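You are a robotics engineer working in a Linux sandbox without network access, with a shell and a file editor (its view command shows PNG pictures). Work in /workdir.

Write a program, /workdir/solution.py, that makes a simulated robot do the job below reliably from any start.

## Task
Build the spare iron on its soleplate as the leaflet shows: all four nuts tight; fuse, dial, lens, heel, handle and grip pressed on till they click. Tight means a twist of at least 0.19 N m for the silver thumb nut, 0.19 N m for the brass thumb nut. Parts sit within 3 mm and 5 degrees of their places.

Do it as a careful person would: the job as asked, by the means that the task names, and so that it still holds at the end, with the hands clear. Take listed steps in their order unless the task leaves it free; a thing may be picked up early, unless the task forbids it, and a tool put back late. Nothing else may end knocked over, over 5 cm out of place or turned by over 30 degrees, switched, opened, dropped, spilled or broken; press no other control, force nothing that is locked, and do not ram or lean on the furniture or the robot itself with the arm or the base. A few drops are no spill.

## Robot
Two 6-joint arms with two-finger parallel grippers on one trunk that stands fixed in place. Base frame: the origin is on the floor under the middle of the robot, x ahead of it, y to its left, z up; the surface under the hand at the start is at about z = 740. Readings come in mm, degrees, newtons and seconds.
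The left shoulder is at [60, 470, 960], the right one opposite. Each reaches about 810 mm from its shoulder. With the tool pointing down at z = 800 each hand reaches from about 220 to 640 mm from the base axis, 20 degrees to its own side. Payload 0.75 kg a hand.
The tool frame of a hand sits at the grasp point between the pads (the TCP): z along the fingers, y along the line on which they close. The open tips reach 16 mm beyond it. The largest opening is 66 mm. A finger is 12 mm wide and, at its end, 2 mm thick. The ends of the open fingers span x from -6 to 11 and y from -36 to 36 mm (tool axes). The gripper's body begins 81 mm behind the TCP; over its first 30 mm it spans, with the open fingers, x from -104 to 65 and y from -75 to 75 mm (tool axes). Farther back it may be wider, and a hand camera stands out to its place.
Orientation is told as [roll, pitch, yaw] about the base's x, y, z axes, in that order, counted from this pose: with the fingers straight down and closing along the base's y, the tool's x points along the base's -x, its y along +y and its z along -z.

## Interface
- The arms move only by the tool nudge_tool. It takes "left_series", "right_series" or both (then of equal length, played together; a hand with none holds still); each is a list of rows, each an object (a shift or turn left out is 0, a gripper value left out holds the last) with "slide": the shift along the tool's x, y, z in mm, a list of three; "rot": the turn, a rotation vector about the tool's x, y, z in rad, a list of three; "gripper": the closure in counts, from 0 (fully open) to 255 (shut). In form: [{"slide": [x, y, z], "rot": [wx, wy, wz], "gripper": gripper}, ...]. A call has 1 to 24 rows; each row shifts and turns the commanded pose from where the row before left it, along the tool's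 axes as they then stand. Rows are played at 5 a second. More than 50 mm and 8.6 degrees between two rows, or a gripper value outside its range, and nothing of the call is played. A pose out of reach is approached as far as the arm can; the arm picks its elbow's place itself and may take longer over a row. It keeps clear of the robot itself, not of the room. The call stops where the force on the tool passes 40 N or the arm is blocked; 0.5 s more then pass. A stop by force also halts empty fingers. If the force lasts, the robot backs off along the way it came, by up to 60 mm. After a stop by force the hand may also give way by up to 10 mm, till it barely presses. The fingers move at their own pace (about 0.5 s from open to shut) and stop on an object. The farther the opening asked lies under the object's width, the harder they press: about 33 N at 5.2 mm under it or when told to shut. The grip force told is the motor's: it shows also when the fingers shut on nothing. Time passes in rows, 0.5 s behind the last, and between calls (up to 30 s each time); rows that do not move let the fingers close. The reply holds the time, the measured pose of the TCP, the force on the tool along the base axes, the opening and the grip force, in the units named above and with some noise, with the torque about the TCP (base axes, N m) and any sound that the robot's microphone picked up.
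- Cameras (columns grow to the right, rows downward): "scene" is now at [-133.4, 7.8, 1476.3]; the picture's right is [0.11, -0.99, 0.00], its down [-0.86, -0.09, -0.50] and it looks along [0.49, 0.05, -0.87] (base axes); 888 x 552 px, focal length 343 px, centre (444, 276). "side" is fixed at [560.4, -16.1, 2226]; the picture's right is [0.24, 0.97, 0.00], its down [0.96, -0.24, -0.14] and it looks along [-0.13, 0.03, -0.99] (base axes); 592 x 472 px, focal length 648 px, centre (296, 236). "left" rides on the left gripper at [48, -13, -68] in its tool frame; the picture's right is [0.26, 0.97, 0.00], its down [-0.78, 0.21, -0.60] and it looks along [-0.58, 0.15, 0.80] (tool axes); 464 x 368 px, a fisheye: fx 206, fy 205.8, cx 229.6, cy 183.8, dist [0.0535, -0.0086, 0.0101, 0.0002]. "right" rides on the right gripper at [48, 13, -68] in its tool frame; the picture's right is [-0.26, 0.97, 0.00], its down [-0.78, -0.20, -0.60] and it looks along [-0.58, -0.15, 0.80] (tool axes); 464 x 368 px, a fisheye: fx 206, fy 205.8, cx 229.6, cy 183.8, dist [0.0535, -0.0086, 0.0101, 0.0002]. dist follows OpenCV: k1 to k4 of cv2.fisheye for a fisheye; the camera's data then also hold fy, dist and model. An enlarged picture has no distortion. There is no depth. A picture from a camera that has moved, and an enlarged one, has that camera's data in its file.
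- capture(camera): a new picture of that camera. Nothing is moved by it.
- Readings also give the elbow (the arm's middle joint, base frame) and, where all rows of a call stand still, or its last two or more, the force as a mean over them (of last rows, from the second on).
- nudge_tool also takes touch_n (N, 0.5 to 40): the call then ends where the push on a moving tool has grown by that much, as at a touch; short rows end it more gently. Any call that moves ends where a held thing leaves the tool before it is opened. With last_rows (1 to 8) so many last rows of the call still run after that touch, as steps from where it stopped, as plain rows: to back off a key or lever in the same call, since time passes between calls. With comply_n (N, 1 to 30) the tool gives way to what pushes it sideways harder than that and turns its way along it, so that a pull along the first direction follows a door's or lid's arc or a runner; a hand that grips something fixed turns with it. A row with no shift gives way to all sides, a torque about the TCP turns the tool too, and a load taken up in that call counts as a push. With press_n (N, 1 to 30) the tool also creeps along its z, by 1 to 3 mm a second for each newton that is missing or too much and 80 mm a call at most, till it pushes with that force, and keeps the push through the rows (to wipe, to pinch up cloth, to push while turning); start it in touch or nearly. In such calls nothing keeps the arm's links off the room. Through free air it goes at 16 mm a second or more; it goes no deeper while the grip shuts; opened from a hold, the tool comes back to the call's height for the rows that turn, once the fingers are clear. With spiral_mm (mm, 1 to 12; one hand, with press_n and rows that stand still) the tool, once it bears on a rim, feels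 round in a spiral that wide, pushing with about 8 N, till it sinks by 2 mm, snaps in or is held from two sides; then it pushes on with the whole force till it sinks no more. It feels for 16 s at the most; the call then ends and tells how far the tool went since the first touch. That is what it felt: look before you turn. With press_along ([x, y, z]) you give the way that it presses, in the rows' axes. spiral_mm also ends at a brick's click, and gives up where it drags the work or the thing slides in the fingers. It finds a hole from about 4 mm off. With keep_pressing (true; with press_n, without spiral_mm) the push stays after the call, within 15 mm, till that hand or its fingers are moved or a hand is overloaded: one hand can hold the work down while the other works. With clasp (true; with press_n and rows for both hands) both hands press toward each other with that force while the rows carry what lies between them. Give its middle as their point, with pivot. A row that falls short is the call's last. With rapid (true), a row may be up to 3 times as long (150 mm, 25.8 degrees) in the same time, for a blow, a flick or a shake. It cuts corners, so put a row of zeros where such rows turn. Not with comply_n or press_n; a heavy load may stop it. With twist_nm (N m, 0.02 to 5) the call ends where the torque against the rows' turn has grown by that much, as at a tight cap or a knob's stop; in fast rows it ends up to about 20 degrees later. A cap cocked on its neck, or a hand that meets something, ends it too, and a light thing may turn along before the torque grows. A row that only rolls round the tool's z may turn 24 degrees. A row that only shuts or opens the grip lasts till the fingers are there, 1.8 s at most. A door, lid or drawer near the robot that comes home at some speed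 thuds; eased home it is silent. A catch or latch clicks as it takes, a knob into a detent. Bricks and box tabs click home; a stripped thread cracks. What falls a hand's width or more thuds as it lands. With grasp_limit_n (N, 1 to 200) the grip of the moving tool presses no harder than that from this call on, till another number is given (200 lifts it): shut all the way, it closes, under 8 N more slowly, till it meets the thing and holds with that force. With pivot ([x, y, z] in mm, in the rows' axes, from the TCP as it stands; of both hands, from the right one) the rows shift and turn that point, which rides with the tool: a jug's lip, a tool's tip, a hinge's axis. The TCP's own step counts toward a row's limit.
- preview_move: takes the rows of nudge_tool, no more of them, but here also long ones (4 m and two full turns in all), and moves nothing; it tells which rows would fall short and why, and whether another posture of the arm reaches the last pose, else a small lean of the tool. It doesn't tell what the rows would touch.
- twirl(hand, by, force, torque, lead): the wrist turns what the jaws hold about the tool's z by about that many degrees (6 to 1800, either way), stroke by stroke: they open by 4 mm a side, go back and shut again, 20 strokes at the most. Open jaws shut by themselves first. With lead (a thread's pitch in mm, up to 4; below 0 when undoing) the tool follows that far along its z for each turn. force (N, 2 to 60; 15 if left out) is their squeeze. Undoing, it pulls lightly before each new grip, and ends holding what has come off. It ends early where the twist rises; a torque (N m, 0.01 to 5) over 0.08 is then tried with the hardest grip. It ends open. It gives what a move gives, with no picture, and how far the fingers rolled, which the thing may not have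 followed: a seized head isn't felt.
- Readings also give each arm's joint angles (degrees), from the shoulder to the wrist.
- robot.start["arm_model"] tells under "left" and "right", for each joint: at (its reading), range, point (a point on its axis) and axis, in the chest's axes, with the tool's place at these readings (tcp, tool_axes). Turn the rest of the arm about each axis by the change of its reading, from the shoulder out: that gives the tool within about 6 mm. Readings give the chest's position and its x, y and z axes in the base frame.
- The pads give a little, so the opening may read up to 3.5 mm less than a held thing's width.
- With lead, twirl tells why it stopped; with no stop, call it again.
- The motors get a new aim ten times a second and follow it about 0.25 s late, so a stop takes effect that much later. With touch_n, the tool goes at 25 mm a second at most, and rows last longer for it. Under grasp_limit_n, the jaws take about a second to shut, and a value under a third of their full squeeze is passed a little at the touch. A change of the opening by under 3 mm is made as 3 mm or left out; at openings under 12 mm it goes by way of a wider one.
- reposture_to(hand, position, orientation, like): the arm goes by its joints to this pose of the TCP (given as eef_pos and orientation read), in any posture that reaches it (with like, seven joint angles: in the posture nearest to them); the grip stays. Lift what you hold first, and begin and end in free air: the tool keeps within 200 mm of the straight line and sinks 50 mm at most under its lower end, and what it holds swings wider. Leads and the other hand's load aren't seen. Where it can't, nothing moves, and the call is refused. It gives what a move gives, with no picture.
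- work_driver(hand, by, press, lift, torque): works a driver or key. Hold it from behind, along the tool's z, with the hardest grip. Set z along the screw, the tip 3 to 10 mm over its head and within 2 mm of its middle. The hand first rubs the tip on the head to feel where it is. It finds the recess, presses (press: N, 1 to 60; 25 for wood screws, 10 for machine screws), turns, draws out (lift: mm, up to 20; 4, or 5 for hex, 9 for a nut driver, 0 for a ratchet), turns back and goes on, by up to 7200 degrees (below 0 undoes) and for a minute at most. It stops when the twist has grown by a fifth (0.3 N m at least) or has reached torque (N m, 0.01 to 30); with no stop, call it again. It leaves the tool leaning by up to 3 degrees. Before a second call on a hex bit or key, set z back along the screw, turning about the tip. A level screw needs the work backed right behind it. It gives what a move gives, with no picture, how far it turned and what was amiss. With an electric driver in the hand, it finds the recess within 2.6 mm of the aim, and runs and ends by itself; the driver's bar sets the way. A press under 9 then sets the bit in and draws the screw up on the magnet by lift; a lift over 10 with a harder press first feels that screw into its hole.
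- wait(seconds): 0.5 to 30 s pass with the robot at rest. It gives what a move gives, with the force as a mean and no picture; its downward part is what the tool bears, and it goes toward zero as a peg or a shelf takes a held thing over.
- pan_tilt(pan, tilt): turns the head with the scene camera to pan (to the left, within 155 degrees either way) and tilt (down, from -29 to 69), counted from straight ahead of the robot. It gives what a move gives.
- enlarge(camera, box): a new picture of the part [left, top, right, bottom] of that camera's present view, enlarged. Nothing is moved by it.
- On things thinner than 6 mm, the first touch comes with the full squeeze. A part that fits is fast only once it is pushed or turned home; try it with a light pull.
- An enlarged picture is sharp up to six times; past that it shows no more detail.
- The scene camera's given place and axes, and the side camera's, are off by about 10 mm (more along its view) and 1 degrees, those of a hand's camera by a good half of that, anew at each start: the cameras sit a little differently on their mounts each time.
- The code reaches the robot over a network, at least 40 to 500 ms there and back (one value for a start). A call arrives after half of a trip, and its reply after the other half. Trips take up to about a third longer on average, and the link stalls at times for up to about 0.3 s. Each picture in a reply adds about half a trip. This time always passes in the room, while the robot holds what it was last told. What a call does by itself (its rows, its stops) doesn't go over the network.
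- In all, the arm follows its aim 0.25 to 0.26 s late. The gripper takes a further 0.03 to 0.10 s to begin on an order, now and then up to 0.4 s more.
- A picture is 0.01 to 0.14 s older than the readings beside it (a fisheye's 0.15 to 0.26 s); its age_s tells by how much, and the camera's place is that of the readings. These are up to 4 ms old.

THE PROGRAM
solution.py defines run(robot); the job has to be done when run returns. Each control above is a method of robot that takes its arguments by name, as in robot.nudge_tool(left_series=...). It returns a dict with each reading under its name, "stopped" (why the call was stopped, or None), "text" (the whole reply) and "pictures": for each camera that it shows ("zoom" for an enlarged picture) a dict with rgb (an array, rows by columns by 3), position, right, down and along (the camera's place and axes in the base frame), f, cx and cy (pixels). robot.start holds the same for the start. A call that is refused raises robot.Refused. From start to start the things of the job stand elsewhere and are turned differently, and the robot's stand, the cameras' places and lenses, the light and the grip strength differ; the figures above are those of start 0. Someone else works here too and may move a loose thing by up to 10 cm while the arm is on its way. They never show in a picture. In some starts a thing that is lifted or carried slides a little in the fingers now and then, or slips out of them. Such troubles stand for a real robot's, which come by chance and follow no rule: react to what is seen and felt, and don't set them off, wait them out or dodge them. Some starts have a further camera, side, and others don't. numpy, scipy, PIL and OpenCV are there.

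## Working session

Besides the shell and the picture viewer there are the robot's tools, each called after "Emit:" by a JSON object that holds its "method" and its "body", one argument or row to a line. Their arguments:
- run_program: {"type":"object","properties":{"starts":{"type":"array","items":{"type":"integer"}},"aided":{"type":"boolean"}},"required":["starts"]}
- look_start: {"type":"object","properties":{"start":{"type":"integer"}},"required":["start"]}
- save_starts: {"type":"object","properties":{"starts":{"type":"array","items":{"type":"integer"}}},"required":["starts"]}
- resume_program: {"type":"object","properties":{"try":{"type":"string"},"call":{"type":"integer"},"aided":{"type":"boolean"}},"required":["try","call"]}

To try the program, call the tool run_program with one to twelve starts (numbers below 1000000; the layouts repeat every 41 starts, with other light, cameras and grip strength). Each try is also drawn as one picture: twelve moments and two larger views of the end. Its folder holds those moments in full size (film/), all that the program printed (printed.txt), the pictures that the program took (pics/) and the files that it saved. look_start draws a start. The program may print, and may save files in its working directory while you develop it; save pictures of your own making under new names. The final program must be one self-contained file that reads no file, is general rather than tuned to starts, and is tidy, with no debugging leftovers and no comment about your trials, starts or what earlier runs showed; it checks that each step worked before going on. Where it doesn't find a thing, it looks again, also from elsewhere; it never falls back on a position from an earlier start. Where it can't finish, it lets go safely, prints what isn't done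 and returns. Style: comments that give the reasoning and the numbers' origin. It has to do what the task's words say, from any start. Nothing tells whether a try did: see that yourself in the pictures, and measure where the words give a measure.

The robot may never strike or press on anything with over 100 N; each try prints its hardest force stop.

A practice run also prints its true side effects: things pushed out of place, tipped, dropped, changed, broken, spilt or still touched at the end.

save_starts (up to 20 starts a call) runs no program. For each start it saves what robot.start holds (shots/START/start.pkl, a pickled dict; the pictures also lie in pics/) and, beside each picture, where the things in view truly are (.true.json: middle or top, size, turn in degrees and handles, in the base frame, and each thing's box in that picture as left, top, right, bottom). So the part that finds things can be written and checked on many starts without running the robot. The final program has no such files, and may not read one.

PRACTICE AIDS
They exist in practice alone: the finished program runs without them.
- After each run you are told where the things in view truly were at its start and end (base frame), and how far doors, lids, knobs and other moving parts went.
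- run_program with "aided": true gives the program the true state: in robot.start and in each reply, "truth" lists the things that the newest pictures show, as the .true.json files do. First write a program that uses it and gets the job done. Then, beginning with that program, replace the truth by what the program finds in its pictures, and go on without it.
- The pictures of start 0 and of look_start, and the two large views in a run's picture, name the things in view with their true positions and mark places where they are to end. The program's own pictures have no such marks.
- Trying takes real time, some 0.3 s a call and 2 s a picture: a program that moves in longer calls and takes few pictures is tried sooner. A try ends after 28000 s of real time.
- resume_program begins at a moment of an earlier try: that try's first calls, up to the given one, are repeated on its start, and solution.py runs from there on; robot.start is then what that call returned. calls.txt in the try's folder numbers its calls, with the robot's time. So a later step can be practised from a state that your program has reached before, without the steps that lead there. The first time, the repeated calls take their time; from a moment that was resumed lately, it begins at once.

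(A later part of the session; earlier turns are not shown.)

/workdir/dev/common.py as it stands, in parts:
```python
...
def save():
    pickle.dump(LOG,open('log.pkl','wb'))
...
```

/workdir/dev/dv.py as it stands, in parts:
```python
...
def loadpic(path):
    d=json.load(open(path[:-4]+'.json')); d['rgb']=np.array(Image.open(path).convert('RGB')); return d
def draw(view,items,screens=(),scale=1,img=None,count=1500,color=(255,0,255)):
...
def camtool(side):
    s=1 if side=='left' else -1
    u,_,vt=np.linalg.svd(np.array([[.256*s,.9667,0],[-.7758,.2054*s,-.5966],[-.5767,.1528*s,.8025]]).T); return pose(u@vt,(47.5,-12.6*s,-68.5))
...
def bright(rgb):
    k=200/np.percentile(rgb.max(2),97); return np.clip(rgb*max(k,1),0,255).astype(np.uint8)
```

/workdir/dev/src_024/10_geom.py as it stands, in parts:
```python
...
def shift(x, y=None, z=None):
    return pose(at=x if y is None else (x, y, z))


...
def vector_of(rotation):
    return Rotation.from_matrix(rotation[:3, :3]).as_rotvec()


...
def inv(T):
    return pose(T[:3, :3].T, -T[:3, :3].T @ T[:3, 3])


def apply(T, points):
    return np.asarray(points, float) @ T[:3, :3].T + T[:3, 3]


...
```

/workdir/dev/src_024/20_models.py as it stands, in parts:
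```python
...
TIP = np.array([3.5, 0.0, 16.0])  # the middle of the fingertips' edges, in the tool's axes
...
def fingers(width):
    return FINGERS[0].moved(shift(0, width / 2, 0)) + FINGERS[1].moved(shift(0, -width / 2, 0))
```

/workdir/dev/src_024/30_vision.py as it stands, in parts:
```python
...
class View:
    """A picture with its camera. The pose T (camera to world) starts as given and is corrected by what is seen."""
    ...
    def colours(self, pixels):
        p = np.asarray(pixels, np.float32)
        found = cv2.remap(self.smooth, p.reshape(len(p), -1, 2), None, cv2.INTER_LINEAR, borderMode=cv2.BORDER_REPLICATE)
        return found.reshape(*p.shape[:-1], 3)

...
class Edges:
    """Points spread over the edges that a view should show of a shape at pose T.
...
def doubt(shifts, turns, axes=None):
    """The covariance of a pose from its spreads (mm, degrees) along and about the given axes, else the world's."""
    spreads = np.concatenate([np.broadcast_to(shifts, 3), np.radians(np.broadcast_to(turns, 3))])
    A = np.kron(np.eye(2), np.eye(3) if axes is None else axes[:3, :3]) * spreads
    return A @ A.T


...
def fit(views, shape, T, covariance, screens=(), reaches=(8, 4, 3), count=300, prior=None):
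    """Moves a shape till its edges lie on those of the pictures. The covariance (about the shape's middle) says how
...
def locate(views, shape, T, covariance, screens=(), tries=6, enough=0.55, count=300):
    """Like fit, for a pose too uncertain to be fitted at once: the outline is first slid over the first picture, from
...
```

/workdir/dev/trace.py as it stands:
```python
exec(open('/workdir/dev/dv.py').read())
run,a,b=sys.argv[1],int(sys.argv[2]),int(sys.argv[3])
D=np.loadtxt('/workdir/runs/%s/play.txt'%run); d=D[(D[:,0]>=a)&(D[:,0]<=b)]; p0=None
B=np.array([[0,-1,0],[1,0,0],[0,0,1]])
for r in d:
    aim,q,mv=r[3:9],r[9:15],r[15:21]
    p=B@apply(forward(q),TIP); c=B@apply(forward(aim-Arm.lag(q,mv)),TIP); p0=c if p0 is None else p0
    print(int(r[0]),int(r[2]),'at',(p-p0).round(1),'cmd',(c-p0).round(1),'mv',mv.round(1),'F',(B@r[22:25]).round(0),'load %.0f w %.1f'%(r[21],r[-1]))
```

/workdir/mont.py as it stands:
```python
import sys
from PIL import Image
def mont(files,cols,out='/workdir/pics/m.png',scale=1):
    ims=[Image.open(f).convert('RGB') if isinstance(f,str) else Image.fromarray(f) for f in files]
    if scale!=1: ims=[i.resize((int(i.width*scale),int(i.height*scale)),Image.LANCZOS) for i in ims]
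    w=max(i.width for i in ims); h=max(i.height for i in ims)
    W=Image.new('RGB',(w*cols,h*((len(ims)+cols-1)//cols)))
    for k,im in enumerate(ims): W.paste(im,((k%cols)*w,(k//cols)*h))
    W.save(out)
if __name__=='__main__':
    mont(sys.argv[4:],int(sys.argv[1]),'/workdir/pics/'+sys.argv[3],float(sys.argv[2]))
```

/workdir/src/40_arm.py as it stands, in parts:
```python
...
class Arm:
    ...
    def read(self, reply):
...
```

```bash
cd /workdir && grep -E "STEP|TROUBLE|route" runs/025_start24/notes.txt | cut -c1-110 | awk '{ $1=""; print }' | sed 's/ route/ r/' | head -120 | paste -sd'|' | cut -c1-6500
```

```text
 t77 r STEP element| t77 r r element 2.0 0 53 False| t149 l STEP insulator| t149 l r insulator 1.4 0 53 False| t219 l STEP pressure plate| t219 l r pressure plate 4.8 0 85 False| t234 l TROUBLE pressure plate something is in the way of the fingers at the pressure plate| t0 - r pressure plate 5.4 0 55 False| t266 l TROUBLE pressure plate something is in the way of the fingers at the pressure plate| t0 - r pressure plate 6.4 0 85 False| t294 l TROUBLE pressure plate something is in the way of the fingers at the pressure plate| t0 - r pressure plate 6.9 0 25 False| t326 l TROUBLE pressure plate something is in the way of the fingers at the pressure plate| t0 - r pressure plate 6.8 0 55 False| t356 l TROUBLE pressure plate something is in the way of the fingers at the pressure plate| t0 - r pressure plate 7.4 0 28 False| t461 l STEP silver nut| t461 l r silver nut 0.2 0 10 False| t471 l r silver nut 0.2 0 10 False| t489 l TROUBLE silver nut something is in the way of the fingers at the silver nut| t0 - r silver nut 0.3 0 10 False| t522 l TROUBLE silver nut something is in the way of the fingers at the silver nut| t0 - r silver nut 0.3 0 10 False| t878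 l STEP silver nut| t878 l r silver nut 0.6 0 6 False| t1131 r STEP terminal block| t1131 r r terminal block 1.6 0 22 False| t1156 l TROUBLE terminal block something is in the way of the fingers at the terminal block| t0 - r terminal block 5.7 0 36 [ 0. -165. 0.]| t1209 l r terminal block 0.5 0 10 False| t1250 l STEP thermostat| t1250 l r thermostat 1.1 0 8 False| t1402 l TROUBLE thermostat the thermostat does not go on| t0 - r thermostat 1.1 0 37 False| t1527 l STEP spacer| t1527 l r spacer 0.2 0 11 False| t1579 l STEP spacer| t1579 l r spacer 1.4 0 28 False| t1708 l TROUBLE spacer the spacer does not go on| t0 - r spacer 0.9 0 6 False| t1780 l STEP fuse| t1780 l r fuse 0.3 0 10 False| t1795 l r fuse 0.2 0 10 False| t1924 l TROUBLE fuse the fuse does not go on| t0 - r fuse 0.2 0 12 False| t1964 l r fuse 0.2 0 10 False| t1984 l TROUBLE fuse the fingers did not shut on the fuse| t0 - r fuse 0.8 0 12 False| t2058 l STEP skirt| t2058 l r skirt 1.1 1 19 False| t2120 r STEP hood| t2120 r r hood 1.6 1 66 False| t2205 r TROUBLE hood the hood is not on its place| t0 - r hood 1.6 1 4 False| t2271 r STEP brass nut| t2271 r r brass nut 0.5 1 23 False| t2503 l TROUBLE brass nut the hand was stopped while turning (stopped in row 11 (left hand): the force o
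```

```bash
cd /workdir && grep -E "calibrated" runs/025_start*/notes.txt | cut -c10-100; grep -E " grasp | width | hold | entry " runs/025_start24/notes.txt | head -48 | cut -c1-135
```

```text
start0/notes.txt:#21 t37 l calibrated left 4 [-6.7  0.2 -4.3]
start0/notes.txt:#32 t64 r calibrated right 4 [-2.9 -5.1 -0.1]
start19/notes.txt:#26 t47 l calibrated left 4 [ 4.6  3.2 -8. ]
start19/notes.txt:#38 t74 r calibrated right 4 [  0.3  -1.8 -10.9]
start2/notes.txt:#22 t40 l calibrated left 4 [-2.8  7.1  5.3]
start2/notes.txt:#34 t64 r calibrated right 4 [-4.   0.6 -1.5]
start21/notes.txt:#27 t46 l calibrated left 4 [ 0.2 -5.5  4.4]
start21/notes.txt:#40 t81 r calibrated right 4 [ 1.4 -1.8 -9.9]
start24/notes.txt:#21 t47 l calibrated left 4 [-13.1   3.5  13.6]
start24/notes.txt:#33 t77 r calibrated right 4 [-3.4 -4.4  7. ]
start30/notes.txt:#27 t43 l calibrated left 4 [2.3 8.7 1.2]
start30/notes.txt:#38 t74 r calibrated right 4 [ 4.8 -0.6 -4.5]
start35/notes.txt:#21 t38 l calibrated left 4 [-3.7 -1.1  7.3]
start35/notes.txt:#34 t67 r calibrated right 4 [-2.3  0.9  2.5]
start37/notes.txt:#27 t52 l calibrated left 4 [ 2.  -1.7 -9. ]
start37/notes.txt:#39 t82 r calibrated right 4 [ 3.4  2.6 -3.1]
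start5/notes.txt:#26 t52 l calibrated left 4 [ 0.5  0.7 -6.8]
start5/notes.txt:#37 t78 r calibrated right 4 [-1.7 -5.4  6.4]
start9/notes.txt:#26 t46 l calibrated left 4 [ 4.5 -6.8 -1.5]
start9/notes.txt:#38 t75 r calibrated right 4 [ 0.  -2.6  2.2]
#46 t99 l grasp element 1.1 [-0.1  2.1  1.1] 66.0 [  5.   34.3 111.2 -50.   48.  -48.5]
#47 t101 l width element 55.2 56.5
#49 t103 l hold element [2] sup 0.44 n284 step [-0.5 -2.4 -0.3] [-0.7  0.8 -1.5]
#53 t108 l hold element [3] sup 0.81 n558 step [-0.3 -1.1 -0.3] [ 0.6 -0.7  1.8]
#60 t117 l entry element 51.3 58.4 [-0.  -0.6 51.3] 1.4
#93 t165 l grasp insulator 0.8 [-1.   1.7  0.8] 66.0 [  4.1  44.9  87.6 -43.2  56.7 -60.5]
#94 t167 l width insulator 55.2 56.5
#96 t168 l hold insulator [7] sup 0.62 n279 step [-0.8 -2.8 -0.3] [-0.9  0.5  0.3]
#100 t174 l hold insulator [8] sup 0.87 n553 step [-0.2 -0.5 -0.3] [ 1.4 -0.5  0.6]
#105 t180 l entry insulator 49.6 54.4 [-0.4  0.3 49.6] 1.3
#142 t234 l grasp pressure plate 6.3 [-0.3  2.6  6.3] 66.0 [ 12.7  38.5 106.6 -81.2  31.7 -57. ]
#164 t266 l grasp pressure plate 5.8 [-0.3  2.7  5.8] 66.0 [ 10.7  39.6 104.2 -80.7  30.6 -59.4]
#183 t294 l grasp pressure plate 5.4 [-0.6  2.5  5.4] 66.0 [ 12.7  38.6 106.4 -80.9  31.6 -57.1]
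#205 t326 l grasp pressure plate 5.5 [-0.9  1.7  5.5] 66.0 [  8.9  40.5 101.7 -78.8  29.3 -63.2]
#225 t356 l grasp pressure plate 5.4 [-0.2  1.5  5.4] 66.0 [ 10.6  39.5 104.2 -80.   30.3 -60.7]
#244 t384 l grasp pressure plate 0.7 [0.2 2.3 0.7] 66.0 [  12.6   44.5  102.9 -101.    40.5  139.6]
#245 t386 l width pressure plate 55.5 55.8
#248 t388 l hold pressure plate [18] sup 0.50 n259 step [-0.8 -0.1  1. ] [ 0.7  0.3 -0.3]
#252 t394 l hold pressure plate [19] sup 0.56 n503 step [0.1 1.3 0.1] [ 0.5 -0.1  0.4]
#277 t422 l entry pressure plate 51.0 50.4 [-0.7  0.2 51. ] 0.0
#325 t489 l grasp silver nut 5.3 [0.7 1.1 5.3] 46.7 [-54.4  28.9 113.9  29.3  28.1 -79.1]
#348 t522 l grasp silver nut 5.3 [1.3 1.6 5.3] 46.7 [-52.2  26.6 119.5  35.   28.2  84.1]
#370 t556 l grasp silver nut 4.9 [0.8 1.3 4.9] 46.7 [-53.3  31.3 109.7  27.   43.4  63.2]
#371 t557 l width silver nut 22.2 24.7
#373 t559 l hold silver nut [27] sup 0.70 n237 step [1.4 4.2 0.4] [-0.8 -1.1  1.8]
#377 t564 l hold silver nut [28] sup 0.66 n405 step [-0.   0.   0.2] [1.7 0.2 0.6]
#381 t569 l entry silver nut 34.5 42.4 [-0.7 -0.4 34.5] 0.0
#503 t896 l grasp silver nut 3.6 [1.4 0.9 3.6] 46.7 [-54.4  38.5  94.2  15.1  57.4 -38.4]
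#504 t898 l width silver nut 23.4 24.7
#506 t899 l hold silver nut [37] sup 0.59 n269 step [-3.9  0.1  1. ] [ 0.5 -1.  -0.8]
#510 t907 l hold silver nut [38] sup 0.70 n446 step [ 0.  -0.2 -0.4] [-1.3 -0.9 -0.3]
#519 t918 l entry silver nut 37.3 42.4 [-1.5 -0.4 37.3] 0.0
#613 t1156 l grasp terminal block 5.7 [0.9 0.3 5.7] 66.0 [-34.4  69.6  34.6  31.2  58.6 -70.8]
#629 t1183 l grasp terminal block 0.1 [-0.8 -1.3  0.1] 40.0 [ -18.4   64.8   45.   -34.9   51.8 -116.2]
#630 t1185 l width terminal block 16.8 18
#632 t1186 l hold terminal block [46] sup 0.66 n276 step [ 0.1 -4.1  0.7] [ 1.5  1.5 -1. ]
#637 t1199 l hold terminal block [47] sup 0.57 n551 step [ 0.2  2.5 -4.2] [-3.5 -3.   0.9]
#657 t1231 l grasp terminal block 4.8 [1.  0.8 4.8] 66.0 [ -53.1   46.7   79.8  -21.2   37.1 -129.9]
#658 t1233 l width terminal block 47.4 48
#660 t1235 l hold terminal block [49] sup 0.81 n278 step [-1.3 -3.8 -0.1] [ 1.2 -1.3 -0.7]
#664 t1239 l hold terminal block [50] sup 0.80 n550 step [ 0.1 -0.  -0. ] [ 0.1 -0.3 -0. ]
#667 t1244 l entry terminal block 3.2 9.4 [-0.   0.6  3.2] 1.5
#688 t1269 l grasp thermostat 0.1 [0.2 0.1 0.1] 45.8 [ -15.7   45.4   82.9  -15.7   24.2 -153.8]
#689 t1270 l width thermostat 30.9 31.8
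#692 t1273 l hold thermostat [54] sup 0.68 n263 step [ 2.3 -2.9 -0.3] [ 0.5  0.4 -0.9]
#696 t1279 l hold thermostat [55] sup 0.59 n526 step [-0.1 -0.7 -1.9] [-1.1  0.8  0.4]
#720 t1306 l entry thermostat 3.7 5.6 [0.7 0.2 3.7] 0.0
#727 t1315 l hold thermostat [57] sup 0.62 n524 step [0.3 0.6 1.9] [ 0.5 -0.1 -0.4]
```

```bash
cd /workdir && export OMP_NUM_THREADS=1 OPENBLAS_NUM_THREADS=1; ls runs/025_start24/pics | grep left.png | head -8; cat > dev/mnt.py <<'E'
exec(open('/workdir/dev/dv.py').read())
run,side=sys.argv[1:3]
fs=sorted(glob.glob('/workdir/runs/%s/pics/*_%s.png'%(run,side)))
views=[View(loadpic(f)) for f in fs[:2]]
T0=camtool(side)
for v in views: v.T=T0
fits=[locate(views,fingers(66),shift(g),doubt(4,.5),tries=1,enough=1,count=500) for g in itertools.product((-10,0,10),repeat=3)]
seen=[]
for f in sorted(fits,key=lambda f:-f.support)[:12]:
    m=inv(f.T)@T0; print('%.3f'%f.support,f.count,(m-T0)[:3,3],np.degrees(vector_of(f.T)))
f=max(fits,key=lambda f:f.support)
ims=[draw(v,[(fingers(66),f.T)],scale=2,count=500) for v in views]
Image.fromarray(np.hstack([bright(i) for i in ims])).save('/workdir/pics/%s.png'%sys.argv[3])
E
python3 dev/mnt.py 025_start24 left j1
```

```text
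000_left.png
015_left.png
018_left.png
020_left.png
023_left.png
026_left.png
049_left.png
067_left.png
0.588 916 [-13.8    3.06  14.06] [-0.22 -0.09 -0.44]
0.566 832 [-12.18  -1.71   7.55] [-0.08 -0.06  0.61]
0.565 830 [-12.17  -1.66   7.54] [-0.09 -0.06  0.59]
0.564 832 [-12.18  -1.69   7.54] [-0.08 -0.06  0.6 ]
0.401 792 [-12.02  -0.5    4.37] [-0.09 -0.41 -0.36]
0.347 744 [-10.83  -0.5    1.79] [ 0.14 -0.3   0.07]
0.339 746 [-10.64  -0.28   1.39] [ 0.05 -0.22 -0.  ]
0.262 676 [-8.09  1.95 -7.1 ] [-0.02 -0.21 -0.59]
0.260 760 [3.25 5.63 4.51] [-0.01 -0.27 -0.15]
0.255 690 [  3.02 -13.67   6.17] [-0.29 -0.1   0.26]
0.254 696 [  4.13 -15.95   6.9 ] [0.15 0.32 0.78]
0.253 646 [-7.65  2.22 -9.5 ] [ 0.12 -0.38 -0.63]
```

View /workdir/pics/j1.png

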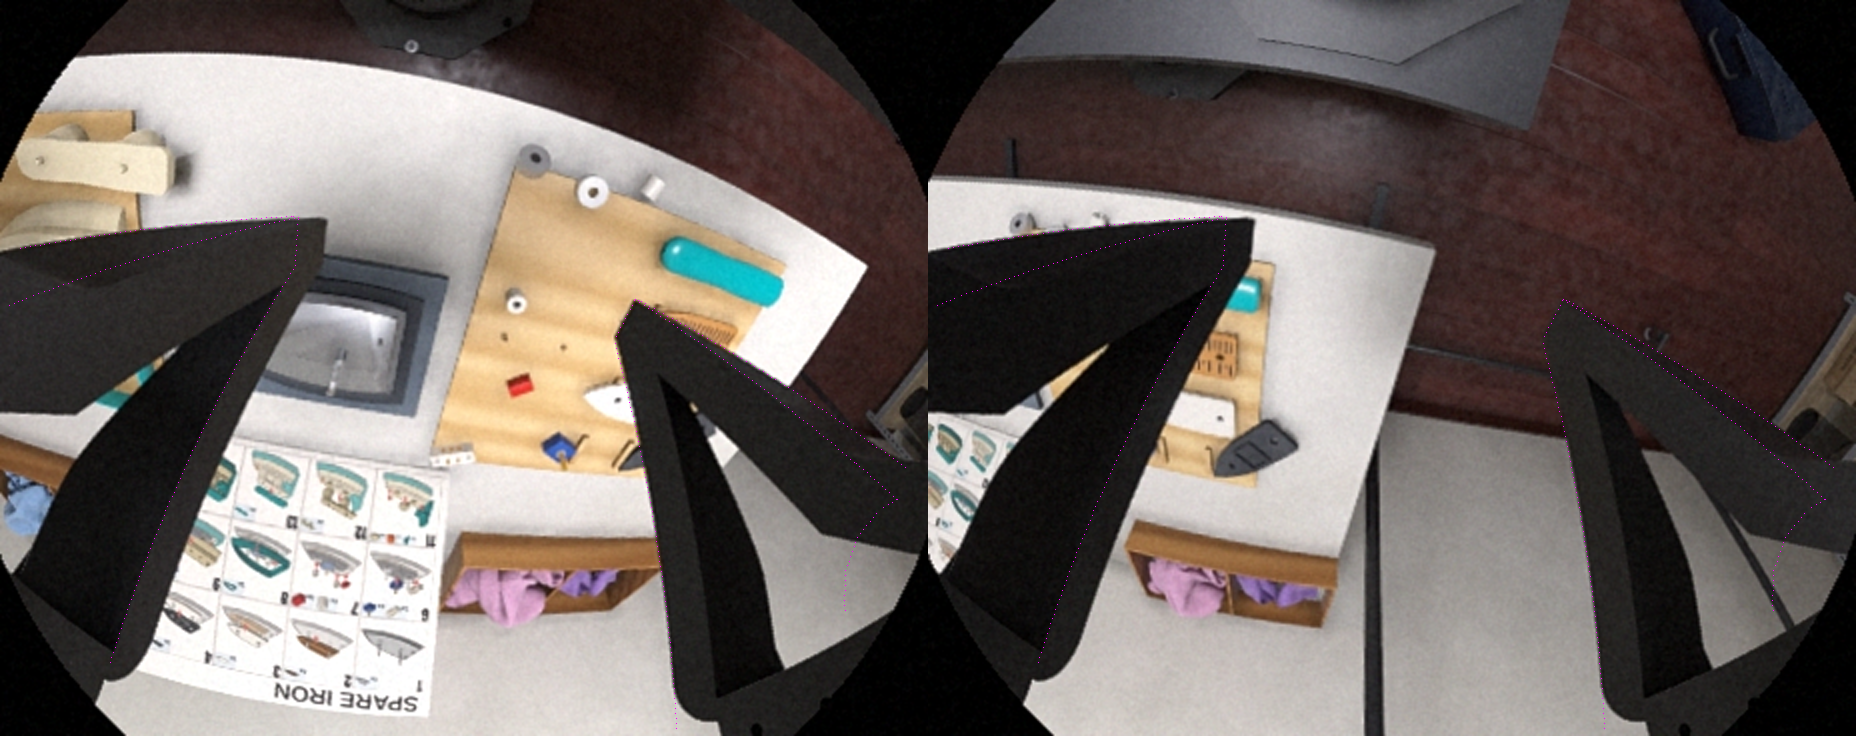

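```bash
cd /workdir && export OMP_NUM_THREADS=1 OPENBLAS_NUM_THREADS=1; sed -i 's/^f=max(fits,key=lambda f:f.support)/f=sorted(fits,key=lambda f:-f.support)[int(sys.argv[4])]/; s/ims=\[draw(v,\[(fingers(66),f.T)\],scale=2,count=500) for v in views\]/ims=[draw(v,[(fingers(66),f.T)],scale=2,count=1500,color=(0,255,0)) for v in views[:1]]/' dev/mnt.py; python3 dev/mnt.py 025_start24 left j2 1 >/dev/null; sed -n 135,199p src/30_vision.py
```

```text
    depth = level[j] / np.minimum((d[i] * normal[j]).sum(1), -1e-9)
    out = np.zeros(len(P), bool)
    out[i[depth < distance[i] - slack]] = True
    return out


def screened(view, P, screens):
    """Which of the points (camera's axes) are hidden by one of the screens, which are (shape, pose) pairs."""
    out = np.zeros(len(P), bool)
    d, to_camera = unit(P), inv(view.T)
    for screen, S in screens:
        D = to_camera @ S
        middle = apply(D, screen.middle)
        near = ~out & (np.linalg.norm(middle - d * np.maximum(d @ middle, 0)[:, None], axis=1) < screen.radius)
        if near.any():
            out[near] = hidden(P[near], apply(D, screen.triangles), 0.7)
    return out


class Edges:
    """Points spread over the edges that a view should show of a shape at pose T.

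    X holds them in the shape's axes and p in pixels. The normals lie in the picture and point out of an outline.
    """

    def __init__(self, view, shape, T, screens=(), count=300):
        self.view = view
        C = inv(view.T) @ T
        toward = unit(inv(C)[:3, 3] - shape.ends.mean(1))
        facing = np.einsum("ijk,ik->ij", shape.normals, toward)
        outline = facing[:, 0] * facing[:, 1] < 0
        chosen = np.nonzero(outline | shape.sharp & (facing.max(1) > 0))[0]
        ends = shape.ends[chosen]
        # Long edges are cut up, so that the spacing is even in the picture.
        pieces = np.ceil(np.linalg.norm(ends[:, 1] - ends[:, 0], axis=1) / 8 + 1e-6).astype(int)
        edge = np.repeat(np.arange(len(ends)), pieces)
        step = (ends[edge, 1] - ends[edge, 0]) / pieces[edge, None]
        first = ends[edge, 0] + step * (np.arange(len(edge)) - np.repeat(np.cumsum(pieces) - pieces, pieces))[:, None]
        A, B = apply(C, first), apply(C, first + step)
        a, b = view.pixels(A), view.pixels(B)
        length = np.linalg.norm(b - a, axis=1) * (view.inside(a) | view.inside(b)) * (np.minimum(A[:, 2], B[:, 2]) > 5)
        length = np.minimum(length, view.size.max())
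        total = np.cumsum(length)
        n = int(min(count, length.sum() / 2))
        along = (np.arange(n) + 0.5) * length.sum() / max(n, 1)
        k = np.searchsorted(total, along)
        X = first[k] + step[k] * (1 - (total[k] - along) / length[k])[:, None]
        P = apply(C, X)
        keep = view.inside(view.pixels(P))
        keep[keep] = ~screened(view, P[keep], [(shape, T), *screens])
        k, self.X = k[keep], X[keep]
        edge = chosen[edge[k]]
        self.outline, self.paints = outline[edge], shape.paints[edge]
        self.p = view.pixels(P[keep])
        tangents = unit(step[k])
        tangents[(np.cross(toward[edge], tangents) * shape.normals[edge].sum(1)).sum(1) < 0] *= -1
        t = unit(view.pixels(apply(C, self.X + 0.05 * tangents)) - self.p)
        self.normals = np.column_stack([t[:, 1], -t[:, 0]])

    def __len__(self):
        return len(self.X)

    def scan(self, reach):
        """Finds the picture's edges within reach pixels along each normal, and rates them."""
        s = np.arange(-reach - 3, reach + 4, dtype=np.float32)
```

View /workdir/pics/j2.png

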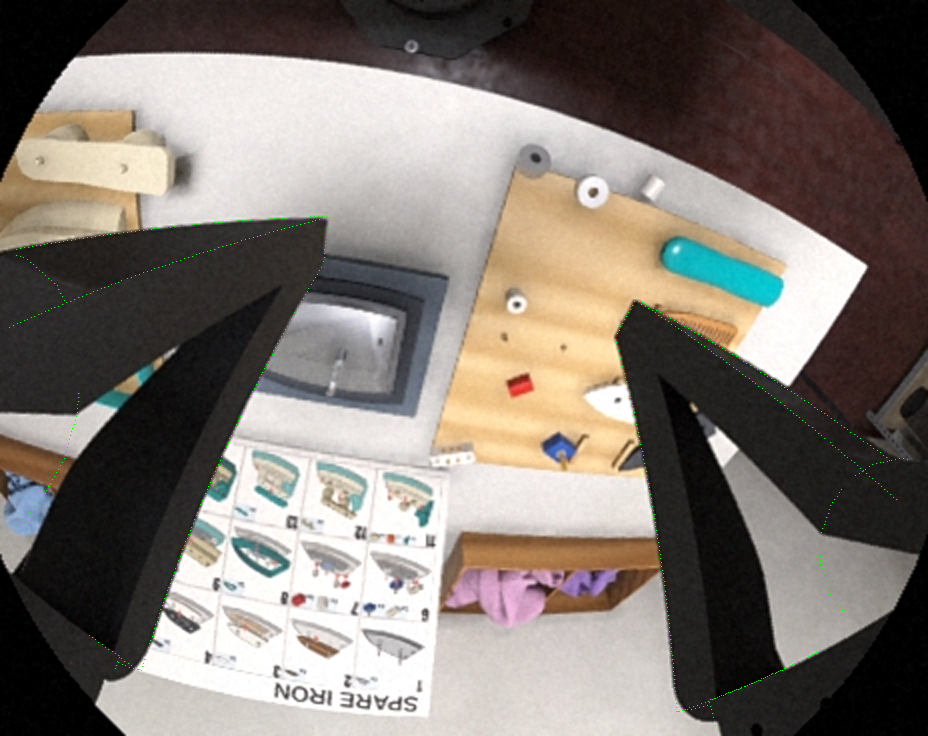

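```bash
cd /workdir && export OMP_NUM_THREADS=1 OPENBLAS_NUM_THREADS=1; cat > dev/mnt2.py <<'E'
exec(open('/workdir/dev/dv.py').read())
def contrast(views,T):
    tot=[]
    for v in views:
        e=Edges(v,fingers(66),T,count=1500); k=e.outline&(e.X[:,2]>-15)
        if not k.any(): tot.append(0); continue
        c=[v.colours((e.p[k]+s*e.normals[k])[None])[0].mean(1) for s in (-2,2)]
        tot.append(np.clip((c[1]-c[0])/(c[0]+15),0,1).mean())
    return np.mean(tot)
for run in sys.argv[1:]:
  for side in ('left','right'):
    fs=sorted(glob.glob('%s/pics/*_%s.png'%(run,side)))
    views=[View(loadpic(f)) for f in fs[:2]]
    T0=camtool(side)
    for v in views: v.T=T0
    fits=[locate(views,fingers(66),shift(g),doubt(4,.5),tries=1,enough=1,count=500) for g in itertools.product((-10,0,10),repeat=3)]
    out=[]
    for f in sorted(fits,key=lambda f:-f.support):
        m=(inv(f.T)@T0-T0)[:3,3]
        if all(np.linalg.norm(m-o[2])>1.5 for o in out): out.append((f.support,contrast(views,f.T),m,sum(np.linalg.norm((inv(g.T)@T0-T0)[:3,3]-m)<1.5 for g in fits)))
    best=max(out,key=lambda o:o[0]+o[1])
    o2=sorted(out,key=lambda o:-o[0]-o[1])[1]
    print(run[-12:],side[0],'CHANGED' if best is not out[0] else '','%.2f %.2f'%best[:2],best[2].round(1),'n',best[3],'| next %.2f %.2f d%.1f'%(*o2[:2],np.linalg.norm(o2[2]-best[2])),flush=True)
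E
(python3 dev/mnt2.py runs/025_start{24,0,2,5,9} > /tmp/a.txt &  python3 dev/mnt2.py runs/025_start{19,21,30,35,37} > /tmp/b.txt; wait); cat /tmp/a.txt /tmp/b.txt
```

```text
/025_start24 l CHANGED 0.57 0.78 [-12.2  -1.7   7.6] n 3 | next 0.59 0.66 d8.2
/025_start24 r CHANGED 0.56 0.96 [-2.8 -4.6  6.6] n 9 | next 0.56 0.81 d12.7
s/025_start0 l  0.50 0.80 [-6.7 -0.7 -3.9] n 6 | next 0.39 0.74 d16.1
s/025_start0 r  0.54 0.94 [-2.8 -5.  -0.7] n 7 | next 0.39 0.86 d2.7
s/025_start2 l  0.49 0.82 [-2.6  6.8  5.8] n 6 | next 0.48 0.78 d12.2
s/025_start2 r  0.52 0.97 [-3.6  1.  -2. ] n 7 | next 0.39 0.84 d3.1
s/025_start5 l  0.52 0.81 [ 0.6  0.3 -6.5] n 8 | next 0.30 0.81 d2.5
s/025_start5 r  0.54 0.95 [-1.4 -5.2  5.7] n 8 | next 0.54 0.81 d12.8
s/025_start9 l  0.51 0.81 [ 5.3 -7.8 -0.9] n 10 | next 0.41 0.79 d1.9
s/025_start9 r  0.56 0.99 [ 0.1 -2.   1. ] n 7 | next 0.45 0.97 d1.7
/025_start19 l  0.54 0.81 [ 4.2  3.2 -7.4] n 6 | next 0.39 0.75 d3.4
/025_start19 r  0.50 0.95 [  0.9  -1.9 -11.5] n 6 | next 0.40 0.93 d2.4
/025_start21 l  0.53 0.84 [-0.3 -5.8  5. ] n 11 | next 0.41 0.81 d2.2
/025_start21 r  0.55 0.98 [  1.9  -1.8 -10.1] n 7 | next 0.34 0.84 d3.1
/025_start30 l  0.53 0.89 [2.8 8.4 1.8] n 6 | next 0.43 0.75 d9.9
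/025_start30 r  0.54 0.95 [ 4.6 -0.4 -5. ] n 8 | next 0.36 0.82 d2.6
/025_start35 l  0.57 0.78 [-3.9 -1.6  7.6] n 4 | next 0.55 0.62 d12.0
/025_start35 r  0.56 0.92 [-2.1  0.9  1.9] n 12 | next 0.42 0.89 d1.8
/025_start37 l  0.50 0.80 [ 1.4 -2.4 -8.5] n 3 | next 0.49 0.81 d1.6
/025_start37 r  0.54 0.99 [ 3.8  2.7 -4.1] n 10 | next 0.41 0.97 d1.7
```

```bash
cd /workdir && export OMP_NUM_THREADS=1 OPENBLAS_NUM_THREADS=1; cat > dev/mnt3.py <<'E'
exec(open('/workdir/dev/dv.py').read())
import re
for a in sys.argv[1:]:
    s,side=a.split(':'); run='runs/025_start'+s
    fs=sorted(glob.glob('%s/pics/*_%s.png'%(run,side)))
    # widths at captures
    w=66; ws=[]
    for l in open(run+'/spy.txt'):
        m=re.search(side+r'_width: ([0-9.]+)',l)
        if m: w=float(m.group(1))
        if l.startswith('#') and "capture {'camera': '%s'}"%side in l: ws.append(w)
    assert len(ws)==len(fs)-1,(len(ws),len(fs))
    k=[i for i,w in enumerate(ws) if 34<w<36][:1] or [int(np.argmin(ws))]
    views=[View(loadpic(f)) for f in (fs[0],fs[2],fs[k[0]+1])]; w=ws[k[0]]
    T0=camtool(side)
    for v in views: v.T=T0
    t0=time.time()
    fits=[locate(views[:2],fingers(66),shift(T0[:3,:3]@g),doubt(4,.5),tries=1,enough=1,count=500) for g in itertools.product((-9,0,9),(-9,0,9),(-18,-6,6,18))]
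    out=[]
    for f in sorted(fits,key=lambda f:-f.support):
        m=(inv(f.T)@T0-T0)[:3,3]
        if all(np.linalg.norm(m-o[2])>3 for o in out): out.append((f.support,fit(views[2:],fingers(w),f.T,doubt(.3,.1),reaches=(3,),count=500).support,m,sum(np.linalg.norm((inv(g.T)@T0-T0)[:3,3]-m)<1.5 for g in fits)))
    best=max(out,key=lambda o:o[0]+o[1])
    o2=sorted(out,key=lambda o:-o[0]-o[1])[1]
    print(a,w,'CHANGED' if best is not out[0] else '','%.2f %.2f'%best[:2],best[2].round(1),'n',best[3],'| next %.2f %.2f d%.1f'%(*o2[:2],np.linalg.norm(o2[2]-best[2])),'%.1fs'%(time.time()-t0),flush=True)
E
(python3 dev/mnt3.py 24:left 24:right 0:left 2:left > /tmp/a.txt &  python3 dev/mnt3.py 35:left 35:right 30:left 30:right 21:right > /tmp/b.txt; wait); cat /tmp/a.txt /tmp/b.txt
```

```text
24:left 35.1 CHANGED 0.62 0.16 [-13.8   3.1  14. ] n 5 | next 0.64 0.10 d10.9 4.6s
24:right 35.1 CHANGED 0.55 0.16 [-2.8 -4.4  6.5] n 9 | next 0.55 0.08 d9.4 4.3s
0:left 35.1  0.51 0.43 [-6.6 -1.2 -3.8] n 2 | next 0.46 0.24 d19.8 4.3s
2:left 32.7 CHANGED 0.50 0.40 [-2.7  7.   5.6] n 7 | next 0.50 0.15 d12.3 4.5s
35:left 34.7 CHANGED 0.56 0.47 [-3.7 -1.8  7.8] n 7 | next 0.58 0.24 d13.9 4.5s
35:right 5.6  0.56 0.05 [-2.   0.9  2. ] n 8 | next 0.49 0.05 d19.0 4.3s
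30:left 34.6  0.52 0.11 [2.5 8.5 1.4] n 7 | next 0.37 0.24 d17.9 4.4s
30:right 5.2  0.54 0.41 [ 4.6 -0.4 -5. ] n 9 | next 0.39 0.09 d19.1 4.5s
21:right 35.1  0.56 0.15 [  1.9  -1.9 -10.1] n 9 | next 0.29 0.20 d28.8 4.2s
```

```bash
cd /workdir && export OMP_NUM_THREADS=1 OPENBLAS_NUM_THREADS=1; sed -i 's/np.ones(3))/np.ones(3,np.float32))/' dev/mnt4.py; (python3 dev/mnt4.py 24 0 2 5 9 > /tmp/a.txt 2>&1 &  python3 dev/mnt4.py 19 21 30 35 37 > /tmp/b.txt 2>&1; wait); cat /tmp/a.txt /tmp/b.txt | tail -22
```

```text
24 l 0.47 [-12.1  -1.3   6.1] n 10 | next 0.40 d4.3 1.8s dark 45.0
24 r 0.42 [-3.  -4.4  6.6] n 9 | next 0.41 d21.3 1.7s dark 54.0
0 l 0.40 [-6.8 -0.5 -3.9] n 9 | next 0.36 d3.3 1.9s dark 35.0
0 r 0.40 [-2.8 -5.7 -0.8] n 6 | next 0.39 d23.5 1.9s dark 49.0
2 l 0.41 [-2.7  6.6  5.7] n 7 | next 0.40 d21.1 1.8s dark 46.0
2 r 0.39 [-3.7  0.  -2.3] n 7 | next 0.37 d25.9 1.8s dark 43.0
5 l 0.41 [ 0.5  0.1 -6.5] n 9 | next 0.30 d24.2 1.8s dark 49.0
5 r 0.42 [-1.1 -5.3  5.8] n 8 | next 0.40 d21.2 1.8s dark 57.0
9 l 0.38 [ 5.4 -7.2 -1.2] n 9 | next 0.34 d23.8 1.8s dark 51.0
9 r 0.39 [ 0.2 -2.7  0.8] n 6 | next 0.38 d22.2 1.8s dark 47.0
19 l 0.42 [ 4.1  2.8 -7.3] n 9 | next 0.31 d3.1 1.9s dark 53.0
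19 r 0.38 [  0.9  -1.5 -11.5] n 9 | next 0.33 d33.8 1.8s dark 43.0
21 l 0.40 [-0.6 -5.5  4.7] n 6 | next 0.36 d3.3 1.9s dark 46.0
21 r 0.39 [  1.9  -1.5 -10.1] n 10 | next 0.32 d33.1 1.9s dark 45.0
30 l 0.38 [3.4 8.7 0. ] n 6 | next 0.36 d24.9 1.8s dark 53.0
30 r 0.41 [ 4.6  0.2 -5. ] n 9 | next 0.36 d31.9 1.8s dark 54.0
35 l 0.43 [-4.3 -2.1  7.9] n 9 | next 0.43 d9.9 1.8s dark 49.0
35 r 0.42 [-2.1  0.9  1.9] n 8 | next 0.36 d14.0 1.9s dark 47.0
37 l 0.38 [ 1.4 -4.4 -8. ] n 9 | next 0.31 d26.8 1.8s dark 45.0
37 r 0.40 [ 3.9  3.  -4.1] n 9 | next 0.37 d30.3 1.7s dark 45.0
```

```bash
cd /workdir && export OMP_NUM_THREADS=1 OPENBLAS_NUM_THREADS=1; cat > dev/mnt4.py <<'E'
exec(open('/workdir/dev/dv.py').read())
def clean(view,shape,T):
    e=Edges(view,shape,T,count=1500); k=e.outline&(e.X[:,2]>-15)
    if k.sum()<20: return 0
    inner,outer=(view.colours((e.p[k]+s*e.normals[k])[None])[0].mean(1) for s in (-2,2))
    return np.mean(outer>1.5*inner+10)
for a in sys.argv[1:]:
  for side in ('left','right'):
    run='runs/025_start'+a
    fs=sorted(glob.glob('%s/pics/*_%s.png'%(run,side)))
    pics=[loadpic(f) for f in (fs[0],fs[2])]
    view=View({**pics[1],'rgb':np.maximum(pics[0]['rgb'],pics[1]['rgb'])})
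    T0=view.T=camtool(side)
    t0=time.time(); F=fingers(66)
    fits=[locate([view],F,shift(T0[:3,:3]@g),doubt(4,.5),tries=1,enough=1,count=500) for g in itertools.product((-12,-4,4,12),(-12,-4,4,12),(-18,-6,6,18))]
    out=[]
    for f in fits: f.c=clean(view,F,f.T)
    for f in sorted(fits,key=lambda f:-f.c-f.support):
        m=apply(f.T,TIP)-TIP
        if all(np.linalg.norm(m-o[2])>2 for o in out): out.append((f.c,f.support,m,sum(np.linalg.norm(apply(g.T,TIP)-TIP-m)<1 for g in fits)))
    best,o2=out[:2]
    print(a,side[0],'%.2f %.2f'%best[:2],best[2].round(1),'n',best[3],'| next %.2f %.2f d%.1f'%(*o2[:2],np.linalg.norm(o2[2]-best[2])),'%.1fs'%(time.time()-t0),flush=True)
E
(python3 dev/mnt4.py 24 0 2 5 9 > /tmp/a.txt 2>&1 &  python3 dev/mnt4.py 19 21 30 35 37 > /tmp/b.txt 2>&1; wait); cat /tmp/a.txt /tmp/b.txt | tail -22
```

```text
24 l 1.00 0.60 [11.9  1.4 -7.6] n 1 | next 0.83 0.65 d14.1 4.4s
24 r 0.98 0.55 [ 2.3  4.5 -6.9] n 12 | next 0.71 0.55 d12.0 4.2s
0 l 0.99 0.52 [6.2 0.8 3.7] n 5 | next 0.97 0.39 d2.2 4.7s
0 r 0.97 0.55 [1.8 5.8 0.2] n 7 | next 0.95 0.39 d2.3 4.3s
2 l 0.99 0.54 [ 2.5 -6.7 -5.9] n 11 | next 0.76 0.51 d11.5 4.6s
2 r 0.99 0.53 [ 3.7 -0.2  2.2] n 3 | next 0.95 0.41 d2.4 4.5s
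5 l 1.00 0.57 [-1.3 -0.7  6.1] n 13 | next 0.67 0.36 d15.8 4.5s
5 r 0.99 0.54 [ 1.1  5.6 -5.7] n 9 | next 0.67 0.52 d12.0 4.9s
9 l 0.99 0.52 [-6.6  8.  -0.1] n 14 | next 0.54 0.39 d18.8 4.3s
9 r 1.00 0.52 [-0.7  2.8 -1.2] n 5 | next 0.95 0.42 d2.0 3.9s
19 l 0.96 0.54 [-5.4 -2.5  6.6] n 12 | next 0.49 0.33 d17.3 4.3s
19 r 0.99 0.53 [-1.9  1.9 10.9] n 10 | next 0.70 0.34 d15.4 4.3s
21 l 1.00 0.54 [-0.2  5.8 -5.4] n 11 | next 0.91 0.40 d3.3 4.6s
21 r 0.99 0.57 [-2.5  1.6  9.6] n 15 | next 0.72 0.33 d15.6 4.6s
30 l 1.00 0.52 [-3.4 -9.  -2.2] n 5 | next 0.57 0.46 d18.2 4.4s
30 r 0.98 0.54 [-5.4 -0.3  4.4] n 14 | next 0.65 0.31 d16.2 4.2s
35 l 0.99 0.58 [ 3.7  2.2 -7.8] n 10 | next 0.73 0.58 d13.1 4.2s
35 r 1.00 0.58 [ 1.7 -0.6 -2.1] n 10 | next 0.93 0.39 d3.2 4.8s
37 l 1.00 0.52 [-2.5  4.7  7.2] n 12 | next 0.82 0.39 d19.6 4.2s
37 r 0.99 0.52 [-4.9 -3.5  3.3] n 13 | next 0.71 0.29 d8.1 3.8s
```

```bash
cd /workdir && awk '/STEP heel/{c++} c>=1' runs/025_start30/notes.txt | grep -v -E " sight | neighbour " | head -16 | cut -c1-170; python3 dev/trace.py 025_start30 $(awk '/STEP heel/{c++} c>=1' runs/025_start30/notes.txt | grep -m1 " grasp " | sed 's/#\([0-9]*\).*/\1/' | awk '{print $1-3, $1+8}'); grep -h "hoist" runs/025_start*/notes.txt | awk '$5>0' | wc -l
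```

```text
#1888 t2493 l STEP heel 
#1888 t2493 l route heel 6.1 1 2 [ -61.  -164.6   26.6]
#1893 t2505 r examine heel [190] sup 0.61 n510 step [-0.1  1.1 -1.8] [0.  0.4 0.6]
#1898 t2510 r grasp heel -1.8 [ 0.4  0.6 -1.8] 58.0 [-1.3 50.5 73.2 52.4 72.4 62.7]
#1899 t2512 r width heel 35.7 36
#1901 t2515 r hoist  12.0 [ 0.5 -0.8 -4.5] 519.4 525.8 None
#1902 t2515 r hold heel [191] sup 0.57 n265 step [ 1.4 -0.3 -0.7] [-0.  -4.6  0.4]
#1904 t2522 r TROUBLE heel the part slipped out of the fingers
#1919 t0 - survey  ['lens', 'handle', 'dial'] ['heel', 'lens', 'handle'] [-0.9  3. ] [-13.1  31.8]
#1935 t2578 l found by hand heel [  31.3 -104.8   49.2] [-0.7 -0.2  0.7]
#1935 t2578 l route heel 1.6 0 44 False
#1939 t2594 l examine heel [192] sup 0.01 n492 step [0.  0.9 1. ] [ 0.6  0.1 -0. ]
#1939 t2594 l trial heel [193] sup 0.14 n180 step [ 1.1 -0.   0. ] [ 1.1  2.9 -0.4]
#1943 t2600 l examine heel [194] sup 0.01 n526 step [-0.5 -0.4 -0.6] [-0.5 -1.2 -1. ]
#1943 t2600 l trial heel [195] sup 0.07 n108 step [0.  0.4 0. ] [ 0.2  0.6 -1. ]
#1947 t2607 l examine heel [196] sup 0.05 n560 step [-3.1  6.5 11.1] [-14.    5.5   7.3]
1895 1 at [ 0.8 -0.3 -3.7] cmd [0. 0. 0.] mv [-0.3  1.   1.   1.  -1.  -1. ] F [ 0. -5.  3.] load 0 w 58.1
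1896 1 at [  0.9  -0.7 -12. ] cmd [-0.1  0.  -7.6] mv [-0.1  1.   1.   1.  -1.  -1. ] F [ 1. -6.  3.] load 0 w 58.1
1897 1 at [  0.8  -0.7 -19.9] cmd [ -0.3   0.  -15.9] mv [ 0.1  1.   1.   1.  -1.  -1. ] F [ 1. -5.  3.] load 0 w 58.1
1898 1 at [ -0.1   0.7 -27. ] cmd [ -0.4   0.1 -23.8] mv [-0.   1.  -0.6  1.  -1.  -1. ] F [-1. -8.  4.] load 0 w 58.1
1899 2 at [  0.1   0.7 -27.5] cmd [  0.1   1.7 -17.8] mv [-0.   1.  -0.6  1.  -1.  -1. ] F [-1. -8. -0.] load 0 w 35.7
1900 6 at [ 2.6 -2.  20.5] cmd [ 1.1  0.4 33.1] mv [-0. -1. -1. -1.  1.  1.] F [ -0.   2. -10.] load 0 w 35.7
1901 2 at [ 1.6 -0.3 28.7] cmd [-0.6  3.1 43.3] mv [-1. -1.  1.  1.  1.  1.] F [  1.  12. -10.] load 12 w 35.7
1904 28 at [-443.3 -243.6   99.7] cmd [-468.9 -247.7  -31.1] mv [ 1.  1. -1. -1. -1. -1.] F [-6.  3. -2.] load 12 w 0.0
1906 16 at [ 203.5 -340.1  207.8] cmd [ 203.5 -340.2  206.9] mv [-1. -1.  1. -1.  1. -1.] F [1. 7. 5.] load 0 w 0.0
26
```

```bash
cd /workdir && for s in 0 2 5 9 19 21 24 30 35 37; do awk -v s=$s '/ width /{w=$5" "$6} / hoist /{ if ($5>0) print s, $1, $3, w, $5, $6,$7,$8,$9,$10,$11}' runs/025_start$s/notes.txt; done | cut -c1-90; grep -h " hoist " runs/025_start*/notes.txt | awk '$5==0' | sed 's/.*\[//; s/\].*//' | awk '{print int($3+10.5)-10}' | sort -n | uniq -c | paste -sd' '; ls runs | sed 's/_.*//' | uniq -c | tail -8 | paste -sd' '; grep -h -A1 "width heel" runs/02*/notes.txt | cut -c1-100 | grep -v '^--' | head -30
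```

```text
0 #131 l pressure plate 8.6 [ 0. -0.5 -1.6] 540.8 564.5
0 #161 l pressure plate 7.6 [-0.7 0.6 -2.3] 367.1 430.6 None
2 #126 l pressure plate 10.7 [ 0.4 -0.6 -4. ] 534.2
2 #158 l pressure plate 12.0 [-0.1 0.7 -3.3] 512.5 632.2 None
5 #129 l pressure plate 10.3 [-0. 0.6 -1.2] 502.9 554.6 None
9 #126 l pressure plate 11.6 [ 0.4 -0.4 -4.9] 511.7 561.3
9 #191 l pressure plate 11.6 [ 1.5 -2.2 -2. ] 530.0
19 #131 l pressure plate 10.5 [-0.7 -0.6 -1.3] 533.5 575.7 None
19 #269 l pressure plate 12.0 [ -1.5 -0.6 -18.5] 590.2 693.2
19 #273 l pressure plate 12.0 [ -5.5 -1.9 -31.5] 569.8 668.2
19 #275 l pressure plate 12.0 [-0.2 1.9 -0.7] 542.5 644.5 None
21 #138 l pressure plate 9.0 [ 0.2 -0.7 -3.6] 555.1 676.7
21 #188 l pressure plate 8.8 [-0.1 -1.1 -3.8] 544.3 659.5 None
21 #506 l thermostat 24.8 4.8 [-2.4 2.5 -2.6] 532.5 579.6 None
21 #605 l thermostat 24.8 4.8 [1.1 0.4 0.3] 583.4 665.9 None
24 #247 l pressure plate 10.0 [ 0.9 1.2 -2.7] 418.4 534.6
24 #691 l thermostat 30.9 4.1 [-0. 3.4 0.4] 493.4 588.9 None
30 #137 l pressure plate 8.0 [-0. -2. -2.3] 515.1 497.6 None
30 #1431 l hood 56.0 5.1 [ 0.3 0.5 -3.7] 579.2 696.3
30 #1538 l hood 56.0 5.1 [-0. 0.2 -2.3] 451.5 527.4 None
30 #1901 r heel 35.7 12.0 [ 0.5 -0.8 -4.5] 519.4 525.8
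35 #129 l pressure plate 8.4 [-0. 0.1 -3.4] 486.7 603.8 None
35 #433 l terminal block 2.9 [ 0.2 0.1 -0.1] 554.4 626.1
35 #728 r hood 54.7 3.9 [ 0.4 -0.8 -1.3] 516.5 556.2
37 #138 l pressure plate 11.1 [-0.4 2.2 0.4] 526.9 592.6 None
37 #167 l pressure plate 7.2 [-0.2 -1.7 -2.7] 326.2 417.2 None
      4 -5       9 -4      22 -3      22 -2      25 -1      13 0       2 1       2 2
      1 018      10 019       9 020       9 021       1 022      10 023      10 024      10 025
#292 t411 r width heel 56.4 49.7
#293 t412 r TROUBLE heel the fingers did not shut on the heel
#316 t451 r width heel 0.0 49.7
#317 t452 r TROUBLE heel the fingers did not shut on the heel
#343 t501 r width heel 0.0 49.7
#344 t502 r TROUBLE heel the fingers did not shut on the heel
#368 t545 r width heel 53.7 49.7
#369 t546 r TROUBLE heel the fingers did not shut on the heel
#390 t586 r width heel 42.2 49.7
#391 t587 r TROUBLE heel the fingers did not shut on the heel
#423 t642 r width heel 56.4 49.7
#424 t644 r TROUBLE heel the fingers did not shut on the heel
#566 t784 r width heel 0.0 49.7
#567 t785 r TROUBLE heel the fingers did not shut on the heel
#586 t815 r width heel 56.0 49.7
#587 t816 r TROUBLE heel the fingers did not shut on the heel
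#607 t846 r width heel 56.0 49.7
#608 t847 r TROUBLE heel the fingers did not shut on the heel
#622 t689 r width heel 35.4 36
#624 t691 r hold heel [42] sup 0.47 n275 step [ 1.3 -0.3  1.2] [-0.1  0.3  0.4]
#682 t762 r width heel 35.4 36
#684 t764 r hold heel [52] sup 0.57 n252 step [ 0.2 -0.2 -0. ] [-0.4  1.4 -0.3]
#708 t794 r width heel 35.2 36
#710 t796 r hold heel [55] sup 0.72 n266 step [-0.2  0.1 -0.7] [-0.2 -0.5 -0.2]
#72 t121 r width heel 51.7 53
#75 t124 r hold heel [3] sup 0.86 n168 step [-0.3 -2.1 -3.4] [-3.5 -0.5 -0.2]
#129 t196 r width heel 50.5 53
#131 t197 r hold heel [6] sup 0.76 n209 step [ 0.8 -0.5 -0. ] [-0.6 -0.4 -0.6]
#164 t236 r width heel 52.8 53
#166 t238 r hold heel [9] sup 0.58 n216 step [-6.9 11.1 -5.2] [28.5 18.6 -0.1]
```

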